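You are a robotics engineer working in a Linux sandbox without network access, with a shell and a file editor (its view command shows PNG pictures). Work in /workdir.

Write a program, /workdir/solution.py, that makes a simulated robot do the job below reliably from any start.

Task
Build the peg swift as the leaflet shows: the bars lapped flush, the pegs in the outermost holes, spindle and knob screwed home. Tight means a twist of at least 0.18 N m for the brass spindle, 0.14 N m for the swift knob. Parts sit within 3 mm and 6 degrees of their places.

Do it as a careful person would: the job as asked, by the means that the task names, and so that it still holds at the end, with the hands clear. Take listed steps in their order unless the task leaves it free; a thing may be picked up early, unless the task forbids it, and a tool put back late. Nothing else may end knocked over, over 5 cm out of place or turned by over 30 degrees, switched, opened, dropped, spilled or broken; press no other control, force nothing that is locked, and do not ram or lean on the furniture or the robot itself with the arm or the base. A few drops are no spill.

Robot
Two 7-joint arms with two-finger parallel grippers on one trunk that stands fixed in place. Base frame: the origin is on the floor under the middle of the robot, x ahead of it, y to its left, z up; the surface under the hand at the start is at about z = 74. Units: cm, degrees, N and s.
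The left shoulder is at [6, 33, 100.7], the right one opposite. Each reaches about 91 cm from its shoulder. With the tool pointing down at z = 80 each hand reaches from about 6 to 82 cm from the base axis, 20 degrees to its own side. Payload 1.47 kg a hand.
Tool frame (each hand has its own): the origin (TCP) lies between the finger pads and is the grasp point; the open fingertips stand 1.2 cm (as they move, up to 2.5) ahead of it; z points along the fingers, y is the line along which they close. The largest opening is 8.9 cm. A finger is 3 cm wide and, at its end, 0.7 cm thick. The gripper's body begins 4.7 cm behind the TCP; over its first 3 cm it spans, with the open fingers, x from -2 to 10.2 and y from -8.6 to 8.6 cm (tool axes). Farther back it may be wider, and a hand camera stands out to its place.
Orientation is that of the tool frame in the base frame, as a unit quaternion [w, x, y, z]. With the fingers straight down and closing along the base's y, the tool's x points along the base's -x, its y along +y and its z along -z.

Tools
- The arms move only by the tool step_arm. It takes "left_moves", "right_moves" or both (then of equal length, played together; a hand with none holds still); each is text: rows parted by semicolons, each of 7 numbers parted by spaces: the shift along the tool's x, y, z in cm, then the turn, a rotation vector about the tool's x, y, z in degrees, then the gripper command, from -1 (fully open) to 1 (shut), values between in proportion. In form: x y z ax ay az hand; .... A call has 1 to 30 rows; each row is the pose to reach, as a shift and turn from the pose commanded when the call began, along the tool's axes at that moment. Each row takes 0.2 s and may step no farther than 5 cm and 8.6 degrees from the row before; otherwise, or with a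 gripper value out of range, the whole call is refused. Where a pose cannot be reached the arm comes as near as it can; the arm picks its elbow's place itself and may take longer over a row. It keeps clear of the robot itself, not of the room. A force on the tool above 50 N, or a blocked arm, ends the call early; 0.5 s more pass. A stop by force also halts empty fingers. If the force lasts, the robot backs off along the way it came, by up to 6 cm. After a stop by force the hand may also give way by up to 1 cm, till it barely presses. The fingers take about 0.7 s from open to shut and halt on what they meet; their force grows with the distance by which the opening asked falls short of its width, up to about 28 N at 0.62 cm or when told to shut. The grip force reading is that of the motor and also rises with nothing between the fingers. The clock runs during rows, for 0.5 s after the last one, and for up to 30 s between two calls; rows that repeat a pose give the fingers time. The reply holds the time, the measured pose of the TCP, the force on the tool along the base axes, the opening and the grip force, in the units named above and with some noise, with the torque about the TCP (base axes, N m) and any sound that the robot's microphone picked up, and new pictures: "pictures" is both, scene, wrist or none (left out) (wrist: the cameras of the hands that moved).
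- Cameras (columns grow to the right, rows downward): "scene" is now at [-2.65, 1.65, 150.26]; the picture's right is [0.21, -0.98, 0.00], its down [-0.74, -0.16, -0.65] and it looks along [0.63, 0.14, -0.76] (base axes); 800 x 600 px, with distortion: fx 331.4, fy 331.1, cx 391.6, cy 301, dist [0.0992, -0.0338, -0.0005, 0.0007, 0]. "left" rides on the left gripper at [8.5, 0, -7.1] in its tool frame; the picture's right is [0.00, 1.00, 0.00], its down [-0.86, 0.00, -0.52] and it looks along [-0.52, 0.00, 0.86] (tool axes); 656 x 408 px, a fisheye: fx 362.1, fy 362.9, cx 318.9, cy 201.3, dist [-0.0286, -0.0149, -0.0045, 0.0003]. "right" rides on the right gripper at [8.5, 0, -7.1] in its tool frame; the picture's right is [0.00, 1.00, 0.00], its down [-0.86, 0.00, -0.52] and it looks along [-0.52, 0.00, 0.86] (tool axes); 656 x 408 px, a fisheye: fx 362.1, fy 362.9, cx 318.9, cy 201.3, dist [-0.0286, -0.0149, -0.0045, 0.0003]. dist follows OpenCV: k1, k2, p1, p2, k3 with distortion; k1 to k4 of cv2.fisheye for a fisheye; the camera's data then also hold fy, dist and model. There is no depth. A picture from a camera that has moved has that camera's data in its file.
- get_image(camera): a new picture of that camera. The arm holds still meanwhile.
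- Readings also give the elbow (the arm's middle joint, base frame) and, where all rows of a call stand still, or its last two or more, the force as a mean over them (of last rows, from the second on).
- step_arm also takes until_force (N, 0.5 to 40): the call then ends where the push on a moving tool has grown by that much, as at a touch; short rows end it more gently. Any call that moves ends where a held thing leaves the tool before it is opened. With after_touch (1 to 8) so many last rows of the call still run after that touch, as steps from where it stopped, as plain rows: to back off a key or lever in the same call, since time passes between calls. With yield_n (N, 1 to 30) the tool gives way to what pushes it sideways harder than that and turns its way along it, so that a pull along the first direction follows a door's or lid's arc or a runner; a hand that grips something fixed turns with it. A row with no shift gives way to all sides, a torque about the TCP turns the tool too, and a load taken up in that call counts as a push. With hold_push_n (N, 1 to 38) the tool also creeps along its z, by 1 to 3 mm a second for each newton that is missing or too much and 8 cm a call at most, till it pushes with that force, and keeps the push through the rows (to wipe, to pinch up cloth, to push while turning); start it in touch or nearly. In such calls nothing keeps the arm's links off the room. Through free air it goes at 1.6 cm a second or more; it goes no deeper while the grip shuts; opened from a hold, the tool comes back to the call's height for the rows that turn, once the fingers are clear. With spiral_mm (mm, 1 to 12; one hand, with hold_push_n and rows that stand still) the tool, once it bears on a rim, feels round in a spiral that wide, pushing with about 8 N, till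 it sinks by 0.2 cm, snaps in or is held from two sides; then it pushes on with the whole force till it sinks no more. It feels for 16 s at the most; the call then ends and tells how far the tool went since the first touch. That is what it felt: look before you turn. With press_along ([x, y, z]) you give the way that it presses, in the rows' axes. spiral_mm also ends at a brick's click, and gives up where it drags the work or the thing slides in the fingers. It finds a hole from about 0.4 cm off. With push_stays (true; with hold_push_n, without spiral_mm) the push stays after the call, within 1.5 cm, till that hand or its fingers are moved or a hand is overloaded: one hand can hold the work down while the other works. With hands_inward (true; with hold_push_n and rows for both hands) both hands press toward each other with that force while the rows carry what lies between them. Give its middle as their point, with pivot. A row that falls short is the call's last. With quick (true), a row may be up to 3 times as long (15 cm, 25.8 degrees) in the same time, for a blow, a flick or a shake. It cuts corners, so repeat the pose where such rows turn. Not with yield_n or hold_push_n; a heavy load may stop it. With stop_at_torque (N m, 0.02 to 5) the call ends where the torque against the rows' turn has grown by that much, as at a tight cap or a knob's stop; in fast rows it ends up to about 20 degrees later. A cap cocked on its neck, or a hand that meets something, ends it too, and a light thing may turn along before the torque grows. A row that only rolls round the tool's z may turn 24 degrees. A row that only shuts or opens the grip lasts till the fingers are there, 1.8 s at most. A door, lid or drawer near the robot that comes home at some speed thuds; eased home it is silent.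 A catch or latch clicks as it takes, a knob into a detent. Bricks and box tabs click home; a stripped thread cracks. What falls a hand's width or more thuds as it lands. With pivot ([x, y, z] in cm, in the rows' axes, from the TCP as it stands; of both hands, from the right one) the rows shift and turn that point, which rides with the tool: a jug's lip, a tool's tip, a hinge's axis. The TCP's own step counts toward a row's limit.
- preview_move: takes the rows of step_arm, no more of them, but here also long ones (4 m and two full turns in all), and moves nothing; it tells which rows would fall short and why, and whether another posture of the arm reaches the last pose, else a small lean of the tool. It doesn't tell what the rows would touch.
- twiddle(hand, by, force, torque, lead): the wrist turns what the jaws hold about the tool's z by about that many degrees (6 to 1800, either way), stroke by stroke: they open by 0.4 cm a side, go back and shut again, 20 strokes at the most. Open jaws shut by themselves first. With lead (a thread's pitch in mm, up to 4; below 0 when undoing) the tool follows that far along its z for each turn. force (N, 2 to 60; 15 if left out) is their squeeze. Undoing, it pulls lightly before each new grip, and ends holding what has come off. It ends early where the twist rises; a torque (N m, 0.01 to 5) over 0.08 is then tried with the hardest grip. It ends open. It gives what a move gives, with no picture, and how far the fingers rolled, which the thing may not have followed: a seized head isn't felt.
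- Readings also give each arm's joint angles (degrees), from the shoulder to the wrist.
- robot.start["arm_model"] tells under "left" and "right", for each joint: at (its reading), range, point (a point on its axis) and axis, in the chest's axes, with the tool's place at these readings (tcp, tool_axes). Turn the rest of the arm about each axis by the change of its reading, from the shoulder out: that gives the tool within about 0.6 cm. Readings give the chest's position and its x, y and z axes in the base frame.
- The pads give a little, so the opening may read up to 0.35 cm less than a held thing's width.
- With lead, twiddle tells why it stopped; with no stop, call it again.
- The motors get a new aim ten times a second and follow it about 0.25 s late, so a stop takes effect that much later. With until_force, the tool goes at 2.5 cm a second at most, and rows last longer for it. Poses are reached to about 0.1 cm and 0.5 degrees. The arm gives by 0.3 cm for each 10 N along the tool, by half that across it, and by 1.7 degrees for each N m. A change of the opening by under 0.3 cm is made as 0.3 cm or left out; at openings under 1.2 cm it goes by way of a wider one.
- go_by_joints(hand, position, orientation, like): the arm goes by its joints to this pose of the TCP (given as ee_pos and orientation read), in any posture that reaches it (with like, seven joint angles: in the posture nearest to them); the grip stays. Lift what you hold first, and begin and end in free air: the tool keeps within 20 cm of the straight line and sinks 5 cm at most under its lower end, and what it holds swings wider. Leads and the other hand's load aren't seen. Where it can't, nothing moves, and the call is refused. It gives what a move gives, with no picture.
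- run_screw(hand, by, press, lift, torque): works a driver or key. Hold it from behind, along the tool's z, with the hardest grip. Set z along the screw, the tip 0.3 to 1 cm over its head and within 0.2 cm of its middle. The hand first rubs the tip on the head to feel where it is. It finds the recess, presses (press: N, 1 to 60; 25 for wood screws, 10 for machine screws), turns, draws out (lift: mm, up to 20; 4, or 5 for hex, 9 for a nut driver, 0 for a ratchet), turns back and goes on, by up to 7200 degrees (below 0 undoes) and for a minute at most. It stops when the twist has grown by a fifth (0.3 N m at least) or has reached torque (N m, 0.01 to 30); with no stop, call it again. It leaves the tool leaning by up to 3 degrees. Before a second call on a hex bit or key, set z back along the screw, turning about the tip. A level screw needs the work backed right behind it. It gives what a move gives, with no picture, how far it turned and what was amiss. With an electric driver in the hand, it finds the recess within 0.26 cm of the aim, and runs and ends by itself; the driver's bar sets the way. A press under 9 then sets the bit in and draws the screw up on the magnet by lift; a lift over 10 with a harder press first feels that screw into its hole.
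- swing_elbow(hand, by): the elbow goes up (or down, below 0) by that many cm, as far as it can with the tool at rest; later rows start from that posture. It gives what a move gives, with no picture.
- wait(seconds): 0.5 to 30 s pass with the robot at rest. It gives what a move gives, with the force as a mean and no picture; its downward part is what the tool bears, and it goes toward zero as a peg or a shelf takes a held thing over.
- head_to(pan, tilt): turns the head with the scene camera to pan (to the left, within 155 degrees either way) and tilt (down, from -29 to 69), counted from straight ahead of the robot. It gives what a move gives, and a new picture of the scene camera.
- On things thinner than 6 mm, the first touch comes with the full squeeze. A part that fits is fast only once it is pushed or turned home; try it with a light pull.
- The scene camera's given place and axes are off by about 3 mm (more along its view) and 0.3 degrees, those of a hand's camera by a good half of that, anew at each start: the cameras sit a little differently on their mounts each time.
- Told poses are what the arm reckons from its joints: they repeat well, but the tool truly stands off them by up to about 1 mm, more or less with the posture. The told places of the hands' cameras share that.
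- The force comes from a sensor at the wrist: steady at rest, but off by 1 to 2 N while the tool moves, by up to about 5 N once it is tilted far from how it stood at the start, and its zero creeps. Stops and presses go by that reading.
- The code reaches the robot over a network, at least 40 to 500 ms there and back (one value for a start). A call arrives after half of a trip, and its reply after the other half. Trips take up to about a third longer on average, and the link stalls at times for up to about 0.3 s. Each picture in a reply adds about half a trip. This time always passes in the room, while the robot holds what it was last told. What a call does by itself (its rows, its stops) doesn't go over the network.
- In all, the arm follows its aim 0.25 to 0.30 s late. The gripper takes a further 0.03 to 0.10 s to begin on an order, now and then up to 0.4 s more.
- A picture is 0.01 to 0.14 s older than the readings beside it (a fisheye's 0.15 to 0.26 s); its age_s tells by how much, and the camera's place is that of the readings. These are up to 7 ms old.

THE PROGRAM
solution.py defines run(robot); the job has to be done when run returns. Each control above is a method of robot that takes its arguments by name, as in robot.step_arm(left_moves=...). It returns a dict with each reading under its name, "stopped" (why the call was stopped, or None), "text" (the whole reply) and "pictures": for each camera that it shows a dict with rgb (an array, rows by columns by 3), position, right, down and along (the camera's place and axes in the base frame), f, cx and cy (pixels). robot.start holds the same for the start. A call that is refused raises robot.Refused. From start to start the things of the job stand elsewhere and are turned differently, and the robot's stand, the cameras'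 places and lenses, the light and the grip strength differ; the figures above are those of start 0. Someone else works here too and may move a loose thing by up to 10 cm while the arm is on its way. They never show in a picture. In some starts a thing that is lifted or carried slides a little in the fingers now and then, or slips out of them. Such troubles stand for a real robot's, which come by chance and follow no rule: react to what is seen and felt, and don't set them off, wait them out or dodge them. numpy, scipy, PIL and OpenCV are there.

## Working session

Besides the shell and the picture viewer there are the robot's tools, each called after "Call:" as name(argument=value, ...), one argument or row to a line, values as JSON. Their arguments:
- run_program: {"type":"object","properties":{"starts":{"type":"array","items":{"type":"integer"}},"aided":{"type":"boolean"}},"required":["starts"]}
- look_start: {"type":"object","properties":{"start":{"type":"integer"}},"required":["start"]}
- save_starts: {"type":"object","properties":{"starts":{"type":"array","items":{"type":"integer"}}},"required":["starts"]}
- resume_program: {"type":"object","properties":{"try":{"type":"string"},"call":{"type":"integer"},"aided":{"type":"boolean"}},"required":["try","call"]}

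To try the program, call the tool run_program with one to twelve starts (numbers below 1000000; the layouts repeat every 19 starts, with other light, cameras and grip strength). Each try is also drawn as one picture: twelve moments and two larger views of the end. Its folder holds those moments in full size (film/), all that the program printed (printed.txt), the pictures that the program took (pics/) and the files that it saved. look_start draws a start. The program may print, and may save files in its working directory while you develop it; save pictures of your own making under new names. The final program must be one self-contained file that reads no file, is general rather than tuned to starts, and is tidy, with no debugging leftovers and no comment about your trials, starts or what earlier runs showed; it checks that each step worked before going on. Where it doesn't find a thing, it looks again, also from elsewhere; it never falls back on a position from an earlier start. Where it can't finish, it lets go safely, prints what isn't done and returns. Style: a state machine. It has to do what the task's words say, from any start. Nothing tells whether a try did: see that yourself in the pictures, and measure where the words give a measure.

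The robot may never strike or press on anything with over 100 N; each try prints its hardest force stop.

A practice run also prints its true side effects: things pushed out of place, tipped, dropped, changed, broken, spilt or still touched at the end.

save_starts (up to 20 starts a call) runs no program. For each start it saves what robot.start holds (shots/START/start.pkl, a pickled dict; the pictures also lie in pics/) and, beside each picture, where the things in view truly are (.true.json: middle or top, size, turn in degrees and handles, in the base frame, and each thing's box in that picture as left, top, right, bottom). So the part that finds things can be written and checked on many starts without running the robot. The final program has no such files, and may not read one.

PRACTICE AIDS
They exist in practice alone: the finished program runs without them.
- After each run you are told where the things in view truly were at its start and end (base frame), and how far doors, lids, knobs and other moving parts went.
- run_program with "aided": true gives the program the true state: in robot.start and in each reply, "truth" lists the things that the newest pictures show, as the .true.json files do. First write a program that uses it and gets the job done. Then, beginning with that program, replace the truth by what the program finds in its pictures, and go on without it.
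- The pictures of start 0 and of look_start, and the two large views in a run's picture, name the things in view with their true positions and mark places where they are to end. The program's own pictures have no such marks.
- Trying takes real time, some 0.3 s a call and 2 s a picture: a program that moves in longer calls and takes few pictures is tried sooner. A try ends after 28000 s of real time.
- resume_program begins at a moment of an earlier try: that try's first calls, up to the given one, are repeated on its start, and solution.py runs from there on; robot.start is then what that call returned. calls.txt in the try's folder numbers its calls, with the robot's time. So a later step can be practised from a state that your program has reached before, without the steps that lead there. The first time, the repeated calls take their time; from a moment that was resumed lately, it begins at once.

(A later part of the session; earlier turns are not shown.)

Call:
run_program(
  starts=[1,2,4,5,6,7],
)

```text
start 1: the program ran to its end; ended at 379 s after 182 calls; force stops 0; side effects: none; picture: runs/029_start1/film.png
truly, at the start (base frame, cm): 
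truly, at the end (base frame, cm): lower swift foot middle [80.2, 13.8, 75.1], turned -98.0 degrees; swift cross foot middle [64.2, 35.4, 75.1], turned -90.0 degrees; nylon spacer middle [46.4, -1.9, 74.5], turned -79.0 degrees; swift arm middle [46.0, 36.0, 74.9], turned -101.0 degrees; swift arm middle [68.0, 51.9, 74.9], turned -36.0 degrees; swift peg middle [60.7, -17.4, 80.0], turned -71.0 degrees; swift peg middle [67.3, -15.1, 80.0], turned -71.0 degrees; swift peg middle [62.7, -23.1, 80.0], turned -71.0 degrees; swift peg middle [69.3, -20.8, 80.0], turned -71.0 degrees; brass spindle middle [49.2, -43.1, 75.5], turned 42.0 degrees; swift knob middle [49.9, -22.2, 75.1], turned -20.0 degrees
 fit in_hand/check_load share 1.00 [ 0.02 -0.02  0.01 -0.06 -0.6   0.09] -> [45.98 35.97 77.94] 79.6
   [63] feel left True tcp [46.01 35.99 76.78] load z -0.00
== LOWER_FOOT at call 68
   [69] survey t 146 cpu 21 missing []
   [73] fit locate/take share 1.00 [-0.02  0.01  0.01 -0.58] -> [55.84 26.9  74.03] 83.4
   [73] fit locate/take share 0.98 [ 0.05  0.04 -0.01 -0.55] -> [64.25 35.54 74.01] -269.5
   [84] feel left False tcp [55.37 22.55 76.73]
   [86] take upper arm left at [55.84 26.9  74.03] yaw 84 open 3.60 held [-4.35 -0.    2.71] goal [68.   52.   74.02]
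   [89] fit in_hand/check_load share 0.90 [ 0.05 -0.    0.07  0.05 -0.31  0.22] -> [68.15 51.95 78.06] -217.2
   [94] feel left True tcp [71.49 49.45 76.74] load z -0.05
== LOWER_FOOT at call 99
   [100] survey t 207 cpu 27 missing []
   [104] fit locate/take share 0.91 [-0.11  0.12 -0.   -0.09] -> [64.55  6.03 74.02] -0.1
   [109] feel left False tcp [64.48  6.07 76.82]
While laying down the lower foot: the fingers missed the knob.
== LOWER_FOOT at call 116
   [117] survey t 241 cpu 33 missing []
   [121] fit locate/take share 0.89 [ 0.    0.02 -0.   -1.96] -> [67.63  0.47 74.02] -2.0
   [121] fit locate/take share 1.00 [ 0.2   0.1  -0.   -1.08] -> [76.6  14.4  74.02] 82.4
   [129] feel left False tcp [67.66  0.45 76.86]
   [131] take knob left at [67.63  0.47 74.02] yaw -200 open 3.16 held [-0.    0.    2.71] goal [ 50.   -22.    74.02]
   [134] fit in_hand/check_load share 1.00 [ 0.07 -0.04  0.06 -0.01 -0.16  0.  ] -> [ 50.   -22.03  78.06] -62.1
   [141] feel left True tcp [ 49.96 -22.04  76.72] load z -0.07
== LOWER_FOOT at call 146
   [147] survey t 304 cpu 38 missing []
   [151] fit locate/take share 1.00 [ 0.09 -0.06 -0.01  0.5 ] -> [76.67 14.36 74.01] 82.5
   [155] feel left False tcp [76.41 14.41 77.14]
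While laying down the lower foot: the fingers missed the lower foot.
== LOWER_FOOT at call 161
   [162] survey t 340 cpu 45 missing []
   [166] fit locate/take share 0.99 [ 0.02 -0.1  -0.02  0.39] -> [78.35 14.07 73.99] 82.4
   [174] feel left False tcp [78.12 14.11 77.14]
While laying down the lower foot: the fingers missed the lower foot.
Not done: laying down the lower foot; lapping the upper foot over it; standing the spindle in the feet; screwing the spindle home; putting on the washer; putting on the lower arm; lapping the upper arm over it; starting the knob on its thread; screwing the knob home; setting the pegs in the outermost holes; turning the arms as the leaflet shows them.

start 2: the program ran to its end; ended at 1575 s after 805 calls; force stops 0; side effects: none; picture: runs/029_start2/film.png
truly, at the start (base frame, cm): 
truly, at the end (base frame, cm): lower swift foot middle [56.7, 2.0, 75.1], turned -11.0 degrees; swift cross foot middle [56.7, 2.1, 75.1], turned -101.0 degrees; swift arm middle [56.7, 2.0, 81.1], turned -146.0 degrees; swift arm middle [56.8, 2.0, 81.1], turned -56.0 degrees; swift peg middle [67.4, -13.7, 85.6], turned -14.0 degrees; swift peg middle [72.4, 12.7, 85.6], turned 72.0 degrees; swift peg middle [46.1, 17.7, 85.6], turned 165.0 degrees; swift peg middle [41.0, -8.6, 85.6], turned -105.0 degrees; brass spindle middle [56.7, 2.0, 78.8], turned -138.0 degrees; swift knob middle [56.7, 2.0, 83.2], turned 109.0 degrees
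oth by -0.02 -0.30 L z 83.07 [0.1  0.24 2.95] R [0.82 0.51 1.73] short 0.15
   [759] lift_both by -0.02 -0.30 L z 83.09 [0.03 0.17 3.26] R [0.69 0.46 2.21] short -0.12
   [760] lift_both by -0.04 -0.15 L z 83.09 [-0.75  0.41  4.95] R [0.31 0.36 3.8 ] short -0.16
   [761] lift_both by -0.04 -0.15 L z 83.13 [-0.73  0.42  5.48] R [0.06 0.01 4.97] short -0.25
   [762] lift_both by -0.08 -0.15 L z 83.17 [-0.68  0.94  7.78] R [-0.36 -0.28  6.5 ] short -0.30
   [763] lift_both by -0.12 -0.15 L z 83.22 [-0.92  1.12  9.24] R [-0.42 -0.29  7.78] short -0.37
   [764] lift_both by -0.17 -0.15 L z 83.21 [-1.57  1.64 11.44] R [-0.56 -0.27  9.02] short -0.36
   [765] lift_both by -0.16 -0.15 L z 83.23 [-2.32  1.86 14.63] R [-0.75 -0.39 11.3 ] short -0.41
   [766] lift_both by 0.70 0.33 L z 83.29 [0.8  0.31 5.55] R [1.02 0.07 5.15] short -0.48
   [771] fit locate_bars/locate_swift share 0.90 [ 0.03 -0.02 -0.01  0.16] -> [56.75  1.95 80.21] -110.8
   [771] fit locate_bars/locate_swift share 0.90 [ 0.03 -0.02 -0.01  0.16] -> [56.75  1.95 80.21] -110.8
   [771] fit is_seated/f share 0.77 [ 0.    0.05 -0.13  0.  ] -> [ 50.02 -15.76  81.78] 20.2
   [771] is_seated peg 4 True rise -0.23
Done: setting the pegs in the outermost holes.
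== ALIGN at call 777
   [778] survey t 1526 cpu 69 missing []
   [781] fit locate_bars/locate_swift share 0.69 [-0.33  0.1  -0.   -0.55] -> [56.42  2.05 80.23] -111.3
   [781] fit locate_bars/locate_swift share 0.69 [-0.03 -0.2  -0.   -0.55] -> [56.42  2.05 80.23] -111.3
   [781] fit locate_bars/locate_feet share 1.00 [ 0.16  0.02  0.01 -0.06] -> [56.58  2.07 73.99] -190.7
   [781] fit locate_bars/locate_feet share 1.00 [ 0.16  0.02  0.01 -0.06] -> [56.58  2.07 73.99] -190.7
   [787] fit locate_bars/locate_swift share 0.60 [ 0.12  0.12 -0.02  0.86] -> [56.71  2.19 80.22] -110.5
   [787] fit locate_bars/locate_swift share 0.60 [ 0.12  0.12 -0.02  0.86] -> [56.71  2.19 80.22] -110.5
   [789] feel left False tcp [46.39  6.02 83.04]
== ALIGN at call 797
   [798] survey t 1561 cpu 72 missing []
   [801] fit locate_bars/locate_swift share 1.00 [-0.07 -0.13 -0.03 -0.28] -> [56.64  2.05 80.21] -146.0
   [801] fit locate_bars/locate_swift share 1.00 [-0.07  0.17 -0.03 -0.27] -> [56.64  2.05 80.21] -146.0
   [801] fit locate_bars/locate_feet share 1.00 [-0.09 -0.01  0.01  0.  ] -> [56.55  2.04 74.  ] -190.7
   [801] fit locate_bars/locate_feet share 1.00 [-0.09 -0.01  0.01  0.  ] -> [56.55  2.04 74.  ] -190.7
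Done: turning the arms as the leaflet shows them.

start 4: the program ran to its end; ended at 1652 s after 946 calls; force stops 0; side effects: none; picture: runs/029_start4/film.png
truly, at the start (base frame, cm): 
truly, at the end (base frame, cm): lower swift foot middle [58.8, 3.5, 75.1], turned 41.0 degrees; swift cross foot middle [58.7, 3.6, 75.1], turned 131.0 degrees; swift arm middle [58.7, 3.5, 81.1], turned -93.0 degrees; swift arm middle [58.7, 3.5, 81.1], turned -4.0 degrees; swift peg middle [57.6, -15.5, 85.6], turned -90.0 degrees; swift peg middle [77.7, 2.0, 85.6], turned 21.0 degrees; swift peg middle [59.9, 22.4, 85.6], turned 110.0 degrees; swift peg middle [39.9, 5.0, 85.6], turned -160.0 degrees; swift knob middle [58.8, 3.5, 83.2], turned 47.0 degrees
 -0.15 L z 83.05 [-1.69 -0.01  6.33] R [ 0.61 -0.64  4.65] short 0.16
   [893] lift_both by -0.01 -0.15 L z 83.06 [-1.62 -0.01  6.41] R [ 0.55 -0.67  4.84] short -0.00
   [894] lift_both by -0.02 -0.15 L z 83.07 [-1.4  -0.17  6.43] R [ 0.85 -0.4   4.93] short -0.08
   [895] lift_both by -0.03 -0.15 L z 83.09 [-1.51 -0.28  6.62] R [ 0.88 -0.35  5.3 ] short -0.26
   [896] lift_both by -0.05 -0.15 L z 83.09 [-1.8  -0.72  8.22] R [ 0.01 -0.84  7.29] short -0.30
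   [897] lift_both by -0.05 -0.15 L z 83.13 [-1.87 -0.75  8.75] R [ 0.11 -0.79  8.15] short -0.37
   [898] lift_both by -0.09 -0.15 L z 83.13 [-2.47 -0.44 10.76] R [-0.09 -0.62  9.15] short -0.38
   [899] lift_both by -0.09 -0.15 L z 83.22 [-2.29 -0.15 12.6 ] R [-0.42 -1.24 10.74] short -0.49
   [900] lift_both by 0.69 0.31 L z 83.30 [ 0.45 -0.99  3.86] R [ 1.59 -0.64  4.92] short -0.54
   [905] fit locate_bars/locate_swift share 0.90 [ 0.05 -0.05 -0.05  0.06] -> [58.69  3.56 80.21] -200.1
   [905] fit locate_bars/locate_swift share 0.90 [ 0.05 -0.05 -0.05  0.06] -> [58.69  3.56 80.21] -200.1
   [905] fit is_seated/f share 0.61 [-0.07  0.08 -0.08 -0.  ] -> [ 52.08 -14.2   81.86] 20.1
   [905] is_seated peg 4 True rise -0.18
Done: setting the pegs in the outermost holes.
== ALIGN at call 911
   [912] survey t 1599 cpu 90 missing []
   [915] fit locate_bars/locate_swift share 0.99 [ 0.   -0.01 -0.03  0.1 ] -> [58.69  3.55 80.23] -200.0
   [915] fit locate_bars/locate_swift share 0.99 [ 0.   -0.01 -0.03  0.1 ] -> [58.69  3.55 80.23] -200.0
   [915] fit locate_bars/locate_feet share 1.00 [ 0.11  0.01  0.02 -0.25] -> [58.79  3.56 73.95] 41.5
   [915] fit locate_bars/locate_feet share 1.00 [-0.2   0.01  0.02 -0.25] -> [58.79  3.56 73.95] 41.5
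   [921] fit locate_bars/locate_swift share 0.89 [-0.08 -0.03 -0.03  0.27] -> [58.71  3.53 80.24] -200.0
   [921] fit locate_bars/locate_swift share 0.91 [ 0.22 -0.03 -0.03  0.27] -> [58.71  3.53 80.24] -200.0
   [926] feel left False tcp [48.35  7.33 83.06]
== ALIGN at call 938
   [939] survey t 1640 cpu 92 missing []
   [942] fit locate_bars/locate_swift share 0.89 [-0.05 -0.14  0.   -0.52] -> [58.66  3.4  80.28] 86.0
   [942] fit locate_bars/locate_swift share 0.90 [-0.05  0.16  0.   -0.52] -> [58.66  3.4  80.28] 86.0
   [942] fit locate_bars/locate_feet share 1.00 [ 0.14  0.15  0.01 -0.03] -> [58.8   3.54 73.96] 41.5
   [942] fit locate_bars/locate_feet share 1.00 [ 0.14  0.15  0.01 -0.03] -> [58.8   3.54 73.96] 41.5
Done: turning the arms as the leaflet shows them.

start 5: the program ran to its end; ended at 1405 s after 783 calls; force stops 0; side effects: none; picture: runs/029_start5/film.png
truly, at the start (base frame, cm): 
truly, at the end (base frame, cm): lower swift foot middle [60.3, -5.2, 75.1], turned 8.0 degrees; swift cross foot middle [60.3, -5.3, 75.1], turned 98.0 degrees; swift arm middle [60.4, -5.2, 81.1], turned 54.0 degrees; swift arm middle [60.3, -5.2, 81.1], turned -37.0 degrees; swift peg middle [71.6, 10.0, 85.6], turned 83.0 degrees; swift peg middle [75.6, -16.5, 85.6], turned -7.0 degrees; swift peg middle [49.1, -20.4, 85.6], turned -77.0 degrees; swift peg middle [45.2, 6.2, 85.6], turned 173.0 degrees; brass spindle middle [60.3, -5.2, 78.8], turned 112.0 degrees; swift knob middle [60.3, -5.2, 83.2], turned -115.0 degrees
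oth by -0.04 -0.15 L z 83.02 [-0.8   0.07  4.91] R [-0.88 -0.59  2.22] short 0.34
   [729] lift_both by -0.04 -0.15 L z 83.04 [-0.61 -0.01  4.87] R [-0.52 -0.57  2.2 ] short 0.21
   [730] lift_both by -0.06 -0.15 L z 83.03 [-1.6   0.57  6.72] R [-0.69 -0.49  2.81] short 0.04
   [731] lift_both by -0.05 -0.15 L z 83.05 [-1.48  0.47  7.19] R [-0.72 -0.64  3.81] short -0.00
   [732] lift_both by -0.07 -0.15 L z 83.08 [-1.3   0.67  8.34] R [-0.99 -0.89  5.31] short -0.06
   [733] lift_both by -0.10 -0.15 L z 83.06 [-2.    1.19 10.58] R [-1.42 -0.92  6.88] short -0.09
   [734] lift_both by -0.08 -0.15 L z 83.16 [-1.93  1.04 11.45] R [-1.44 -1.08  8.61] short -0.20
   [735] lift_both by -0.18 -0.15 L z 83.15 [-2.63  0.77 14.12] R [-1.67 -0.98 10.15] short -0.19
   [736] lift_both by 0.85 0.32 L z 83.21 [ 0.66 -1.1   4.1 ] R [ 0.16 -1.3   3.94] short -0.29
   [741] fit locate_bars/locate_swift share 0.79 [ 0.11 -0.09  0.03  0.2 ] -> [60.3 -5.3 80.2] -110.3
   [741] fit locate_bars/locate_swift share 0.79 [0.11 0.21 0.03 0.2 ] -> [60.3 -5.3 80.2] -110.3
   [741] fit is_seated/f share 0.64 [ 0.04  0.07 -0.03  0.  ] -> [ 53.74 -23.05  81.93] 20.2
   [741] is_seated peg 3 True rise -0.03
Done: setting the pegs in the outermost holes.
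== ALIGN at call 747
   [748] survey t 1353 cpu 64 missing []
   [751] fit locate_bars/locate_swift share 0.72 [-0.13  0.12  0.   -0.25] -> [60.17 -5.18 80.18] -110.6
   [751] fit locate_bars/locate_swift share 0.72 [-0.13 -0.18  0.   -0.25] -> [60.17 -5.18 80.18] -110.6
   [751] fit locate_bars/locate_feet share 1.00 [ 0.2  -0.07 -0.01 -0.11] -> [60.37 -5.24 73.97] 8.8
   [751] fit locate_bars/locate_feet share 1.00 [-0.1  -0.07 -0.01 -0.11] -> [60.37 -5.24 73.97] 8.8
   [757] fit locate_bars/locate_swift share 0.66 [-0.    0.24 -0.    0.89] -> [60.37 -5.   80.17] -109.8
   [757] fit locate_bars/locate_swift share 0.66 [-0.    0.24 -0.    0.89] -> [60.37 -5.   80.17] -109.8
   [763] feel left False tcp [49.96 -1.28 82.94]
== ALIGN at call 775
   [776] survey t 1392 cpu 66 missing []
   [779] fit locate_bars/locate_swift share 1.00 [ 0.01 -0.2  -0.01 -0.16] -> [60.37 -5.2  80.16] -126.4
   [779] fit locate_bars/locate_swift share 1.00 [ 0.01  0.1  -0.01 -0.16] -> [60.37 -5.2  80.16] -126.4
   [779] fit locate_bars/locate_feet share 1.00 [ 0.01 -0.06 -0.01 -0.  ] -> [60.38 -5.26 73.96] 8.8
   [779] fit locate_bars/locate_feet share 1.00 [ 0.01 -0.06 -0.01 -0.  ] -> [60.38 -5.26 73.96] 8.8
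Done: turning the arms as the leaflet shows them.

start 6: the program ran to its end; ended at 1462 s after 819 calls; force stops 0; side effects: none; picture: runs/029_start6/film.png
truly, at the start (base frame, cm): 
truly, at the end (base frame, cm): lower swift foot middle [62.1, 0.4, 75.1], turned -123.0 degrees; swift cross foot middle [62.1, 0.4, 75.1], turned -33.0 degrees; swift arm middle [62.2, 0.4, 81.1], turned -78.0 degrees; swift arm middle [62.2, 0.4, 81.1], turned -169.0 degrees; swift peg middle [66.0, -18.2, 85.6], turned -63.0 degrees; swift peg middle [80.8, 3.9, 85.6], turned 26.0 degrees; swift peg middle [58.3, 19.0, 85.6], turned 117.0 degrees; swift peg middle [43.5, -3.1, 85.6], turned -156.0 degrees; swift knob middle [62.1, 0.4, 83.2], turned 7.0 degrees
-0.06 -0.30 L z 83.01 [-0.48  0.32  2.27] R [ 0.28 -0.55  1.63] short 0.52
   [767] lift_both by -0.04 -0.30 L z 82.98 [-0.68  0.66  3.52] R [ 0.32 -0.45  1.66] short 0.20
   [768] lift_both by -0.01 -0.30 L z 82.98 [-0.6   0.61  3.52] R [ 0.47 -0.22  1.51] short -0.07
   [769] lift_both by -0.01 -0.30 L z 83.07 [-1.44  0.64  4.82] R [-0.34 -0.87  4.2 ] short -0.25
   [770] lift_both by -0.10 -0.15 L z 83.12 [-1.76  0.94  5.51] R [-0.54 -0.84  4.68] short -0.27
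   [771] lift_both by -0.15 -0.15 L z 83.15 [-2.91  1.51  8.48] R [-0.93 -0.95  6.67] short -0.34
   [772] lift_both by -0.18 -0.15 L z 83.17 [-2.89  2.09 10.72] R [-0.98 -1.13  8.25] short -0.38
   [773] lift_both by -0.20 -0.15 L z 83.18 [-3.64  2.57 13.17] R [-1.22 -1.16  9.88] short -0.40
   [774] lift_both by 0.80 0.31 L z 83.23 [-0.09 -0.02  4.23] R [ 0.69 -0.74  4.17] short -0.46
   [779] fit locate_bars/locate_swift share 0.92 [ 0.06 -0.   -0.02  0.19] -> [62.05  0.35 80.16] -200.0
   [779] fit locate_bars/locate_swift share 0.93 [-0.24 -0.   -0.02  0.19] -> [62.05  0.35 80.15] -200.0
   [779] fit is_seated/f share 0.83 [-0.03  0.08 -0.16 -0.  ] -> [ 55.51 -17.42  81.7 ] 20.2
   [779] is_seated peg 4 True rise -0.26
Done: setting the pegs in the outermost holes.
== ALIGN at call 785
   [786] survey t 1411 cpu 85 missing []
   [789] fit locate_bars/locate_swift share 0.99 [ 0.1   0.02 -0.02 -0.25] -> [62.15  0.37 80.15] -200.3
   [789] fit locate_bars/locate_swift share 0.99 [-0.2   0.02 -0.02 -0.26] -> [62.15  0.37 80.15] -200.3
   [789] fit locate_bars/locate_feet share 1.00 [0.02 0.09 0.01 0.11] -> [62.17  0.46 73.87] 56.8
   [789] fit locate_bars/locate_feet share 1.00 [0.02 0.09 0.01 0.11] -> [62.17  0.46 73.87] 56.8
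   [795] fit locate_bars/locate_swift share 0.96 [ 0.03 -0.14 -0.01 -0.13] -> [62.2   0.32 80.18] -200.3
   [795] fit locate_bars/locate_swift share 0.96 [ 0.03 -0.14 -0.01 -0.13] -> [62.2   0.32 80.18] -200.3
   [801] feel left False tcp [51.92  4.13 82.98]
== ALIGN at call 811
   [812] survey t 1450 cpu 87 missing []
   [815] fit locate_bars/locate_swift share 0.91 [-0.04 -0.03  0.03 -0.56] -> [62.16  0.29 80.21] -258.7
   [815] fit locate_bars/locate_swift share 0.91 [-0.04  0.27  0.03 -0.56] -> [62.16  0.29 80.21] -258.7
   [815] fit locate_bars/locate_feet share 1.00 [ 0.05  0.12  0.01 -0.02] -> [62.21  0.42 73.88] 56.8
   [815] fit locate_bars/locate_feet share 1.00 [ 0.05  0.12  0.01 -0.02] -> [62.21  0.42 73.88] 56.8
Done: turning the arms as the leaflet shows them.

start 7: the program ran to its end; ended at 1415 s after 809 calls; force stops 0; side effects: none; picture: runs/029_start7/film.png
truly, at the start (base frame, cm): 
truly, at the end (base frame, cm): lower swift foot middle [54.3, 6.1, 75.1], turned 43.0 degrees; swift cross foot middle [54.2, 6.1, 75.1], turned -47.0 degrees; swift arm middle [54.3, 6.1, 81.1], turned 89.0 degrees; swift arm middle [54.3, 6.1, 81.1], turned 178.0 degrees; swift peg middle [73.2, 5.3, 85.6], turned 31.0 degrees; swift peg middle [53.8, -12.9, 85.6], turned -60.0 degrees; swift peg middle [35.3, 6.8, 85.6], turned -134.0 degrees; swift peg middle [54.8, 25.0, 85.6], turned 141.0 degrees; swift knob middle [54.3, 6.1, 83.2], turned -176.0 degrees
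.15 L z 83.11 [-2.28  2.01  7.83] R [-0.27  0.14  3.24] short 0.33
   [755] lift_both by -0.04 -0.15 L z 83.11 [-1.7   2.27  8.06] R [-0.19 -0.09  3.25] short 0.18
   [756] lift_both by -0.04 -0.15 L z 83.11 [-1.63  2.24  7.99] R [-0.13 -0.19  3.2 ] short 0.05
   [757] lift_both by -0.04 -0.15 L z 83.10 [-2.11  2.45  9.59] R [-0.47 -0.18  4.06] short -0.04
   [758] lift_both by -0.03 -0.15 L z 83.15 [-2.01  2.16 10.14] R [-0.37 -0.34  5.57] short -0.14
   [759] lift_both by -0.08 -0.15 L z 83.17 [-2.7   2.49 11.3 ] R [-0.69 -0.65  6.81] short -0.17
   [760] lift_both by -0.10 -0.15 L z 83.20 [-4.05  3.05 14.52] R [-1.13 -0.89  9.09] short -0.22
   [761] lift_both by -0.13 -0.15 L z 83.23 [-3.73  2.34 15.96] R [-1.15 -0.46 10.37] short -0.28
   [762] lift_both by 0.81 0.32 L z 83.28 [0.07 1.2  5.11] R [ 0.77 -0.32  3.95] short -0.37
   [767] fit locate_bars/locate_swift share 0.89 [ 0.07 -0.08 -0.03  0.38] -> [54.38  5.94 80.21] -200.4
   [767] fit locate_bars/locate_swift share 0.89 [-0.23  0.22 -0.03  0.38] -> [54.38  5.94 80.21] -200.4
   [767] fit is_seated/f share 0.66 [-0.06  0.05  0.04 -0.  ] -> [ 47.69 -11.81  81.86] 20.4
   [767] is_seated peg 3 True rise -0.16
Done: setting the pegs in the outermost holes.
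== ALIGN at call 773
   [774] survey t 1360 cpu 71 missing []
   [777] fit locate_bars/locate_swift share 1.00 [-0.15  0.04 -0.02  0.18] -> [54.23  5.98 80.22] -200.2
   [777] fit locate_bars/locate_swift share 1.00 [ 0.15  0.04 -0.02  0.18] -> [54.23  5.98 80.22] -200.2
   [777] fit locate_bars/locate_feet share 1.00 [ 0.03  0.04  0.02 -0.08] -> [54.26  6.03 73.99] -136.6
   [777] fit locate_bars/locate_feet share 1.00 [ 0.03  0.04  0.02 -0.08] -> [54.26  6.03 73.99] -136.6
   [783] fit locate_bars/locate_swift share 0.92 [ 0.04  0.03 -0.    0.22] -> [54.31  6.06 80.25] -200.1
   [783] fit locate_bars/locate_swift share 0.92 [ 0.04  0.03 -0.    0.22] -> [54.31  6.06 80.25] -200.1
   [789] feel left False tcp [43.88  9.91 83.  ]
== ALIGN at call 801
   [802] survey t 1402 cpu 73 missing []
   [805] fit locate_bars/locate_swift share 0.90 [-0.08 -0.13  0.01 -0.08] -> [54.22  5.93 80.27] 88.3
   [805] fit locate_bars/locate_swift share 0.90 [-0.08 -0.13  0.01 -0.08] -> [54.22  5.93 80.27] 88.3
   [805] fit locate_bars/locate_feet share 1.00 [ 0.03  0.11  0.01 -0.03] -> [54.26  6.05 74.  ] -136.6
   [805] fit locate_bars/locate_feet share 1.00 [ 0.03 -0.19  0.01 -0.03] -> [54.26  6.05 74.  ] -136.6
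Done: turning the arms as the leaflet shows them.
```

```bash
cd /workdir && ls && ls runs | tail -20 && wc -l dev/src/*.py && cat runs/029_start1/printed.txt | head -150
```

```text
dev
pics
runs
shots
solution.py
start0
019_start8
020_start8
021_start8
022_start8
023_start8
024_start8
025_start8
026_start8
027_start8
028_start0
028_start11
028_start14
028_start3
028_start8
029_start1
029_start2
029_start4
029_start5
029_start6
029_start7
   19 dev/src/00_head.py
  211 dev/src/10_geom.py
   62 dev/src/20_picture.py
  143 dev/src/25_fit.py
  217 dev/src/30_parts.py
  266 dev/src/35_survey.py
  140 dev/src/40_hand.py
  241 dev/src/50_plan.py
  480 dev/src/60_skills.py
  157 dev/src/70_machine.py
 1936 total
== CALIBRATE at call 2
   [3] survey t 7 cpu 5 missing []
   [8] feel right True tcp [ 46.02 -25.94  76.48]
   [8] touch_table 74.02
   [12] survey t 33 cpu 10 missing []
   [17] fit mount/calibrate_camera share 0.98 [-0.08  0.05 -0.01  0.18] -> [46.78 27.44 74.01] -265.3
   [23] fit mount/calibrate_camera share 0.93 [-0.13 -0.13 -0.06 -0.03 -0.21 -0.22 -0.19  0.1   0.06] -> [46.65 27.31 74.01] -265.4
   [31] fit mount/calibrate_camera share 1.00 [-0.05  0.14 -0.02 -0.05] -> [46.75 27.31 73.99] -265.5
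   [37] fit mount/calibrate_camera share 0.93 [-0.23 -0.06  0.04  0.14 -0.1  -0.02 -0.16  0.24  0.18] -> [46.51 27.24 73.99] -265.5
Done: finding the table and setting up the cameras.
== LOWER_FOOT at call 40
   [41] survey t 96 cpu 14 missing []
   [45] fit locate/take share 1.00 [ 0.04 -0.15  0.02  0.12] -> [46.68 27.24 74.04] -265.4
   [51] feel left False tcp [46.63 27.21 76.65]
   [53] take lower arm left at [46.68 27.24 74.04] yaw -265 open 3.60 held [-0.03  0.    2.76] goal [46.   36.   74.02]
   [56] fit in_hand/check_load share 1.00 [ 0.02 -0.02  0.01 -0.06 -0.6   0.09] -> [45.98 35.97 77.94] 79.6
   [63] feel left True tcp [46.01 35.99 76.78] load z -0.00
== LOWER_FOOT at call 68
   [69] survey t 146 cpu 21 missing []
   [73] fit locate/take share 1.00 [-0.02  0.01  0.01 -0.58] -> [55.84 26.9  74.03] 83.4
   [73] fit locate/take share 0.98 [ 0.05  0.04 -0.01 -0.55] -> [64.25 35.54 74.01] -269.5
   [84] feel left False tcp [55.37 22.55 76.73]
   [86] take upper arm left at [55.84 26.9  74.03] yaw 84 open 3.60 held [-4.35 -0.    2.71] goal [68.   52.   74.02]
   [89] fit in_hand/check_load share 0.90 [ 0.05 -0.    0.07  0.05 -0.31  0.22] -> [68.15 51.95 78.06] -217.2
   [94] feel left True tcp [71.49 49.45 76.74] load z -0.05
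== LOWER_FOOT at call 99
   [100] survey t 207 cpu 27 missing []
   [104] fit locate/take share 0.91 [-0.11  0.12 -0.   -0.09] -> [64.55  6.03 74.02] -0.1
   [109] feel left False tcp [64.48  6.07 76.82]
While laying down the lower foot: the fingers missed the knob.
== LOWER_FOOT at call 116
   [117] survey t 241 cpu 33 missing []
   [121] fit locate/take share 0.89 [ 0.    0.02 -0.   -1.96] -> [67.63  0.47 74.02] -2.0
   [121] fit locate/take share 1.00 [ 0.2   0.1  -0.   -1.08] -> [76.6  14.4  74.02] 82.4
   [129] feel left False tcp [67.66  0.45 76.86]
   [131] take knob left at [67.63  0.47 74.02] yaw -200 open 3.16 held [-0.    0.    2.71] goal [ 50.   -22.    74.02]
   [134] fit in_hand/check_load share 1.00 [ 0.07 -0.04  0.06 -0.01 -0.16  0.  ] -> [ 50.   -22.03  78.06] -62.1
   [141] feel left True tcp [ 49.96 -22.04  76.72] load z -0.07
== LOWER_FOOT at call 146
   [147] survey t 304 cpu 38 missing []
   [151] fit locate/take share 1.00 [ 0.09 -0.06 -0.01  0.5 ] -> [76.67 14.36 74.01] 82.5
   [155] feel left False tcp [76.41 14.41 77.14]
While laying down the lower foot: the fingers missed the lower foot.
== LOWER_FOOT at call 161
   [162] survey t 340 cpu 45 missing []
   [166] fit locate/take share 0.99 [ 0.02 -0.1  -0.02  0.39] -> [78.35 14.07 73.99] 82.4
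   [174] feel left False tcp [78.12 14.11 77.14]
While laying down the lower foot: the fingers missed the lower foot.
Not done: laying down the lower foot; lapping the upper foot over it; standing the spindle in the feet; screwing the spindle home; putting on the washer; putting on the lower arm; lapping the upper arm over it; starting the knob on its thread; screwing the knob home; setting the pegs in the outermost holes; turning the arms as the leaflet shows them.
```

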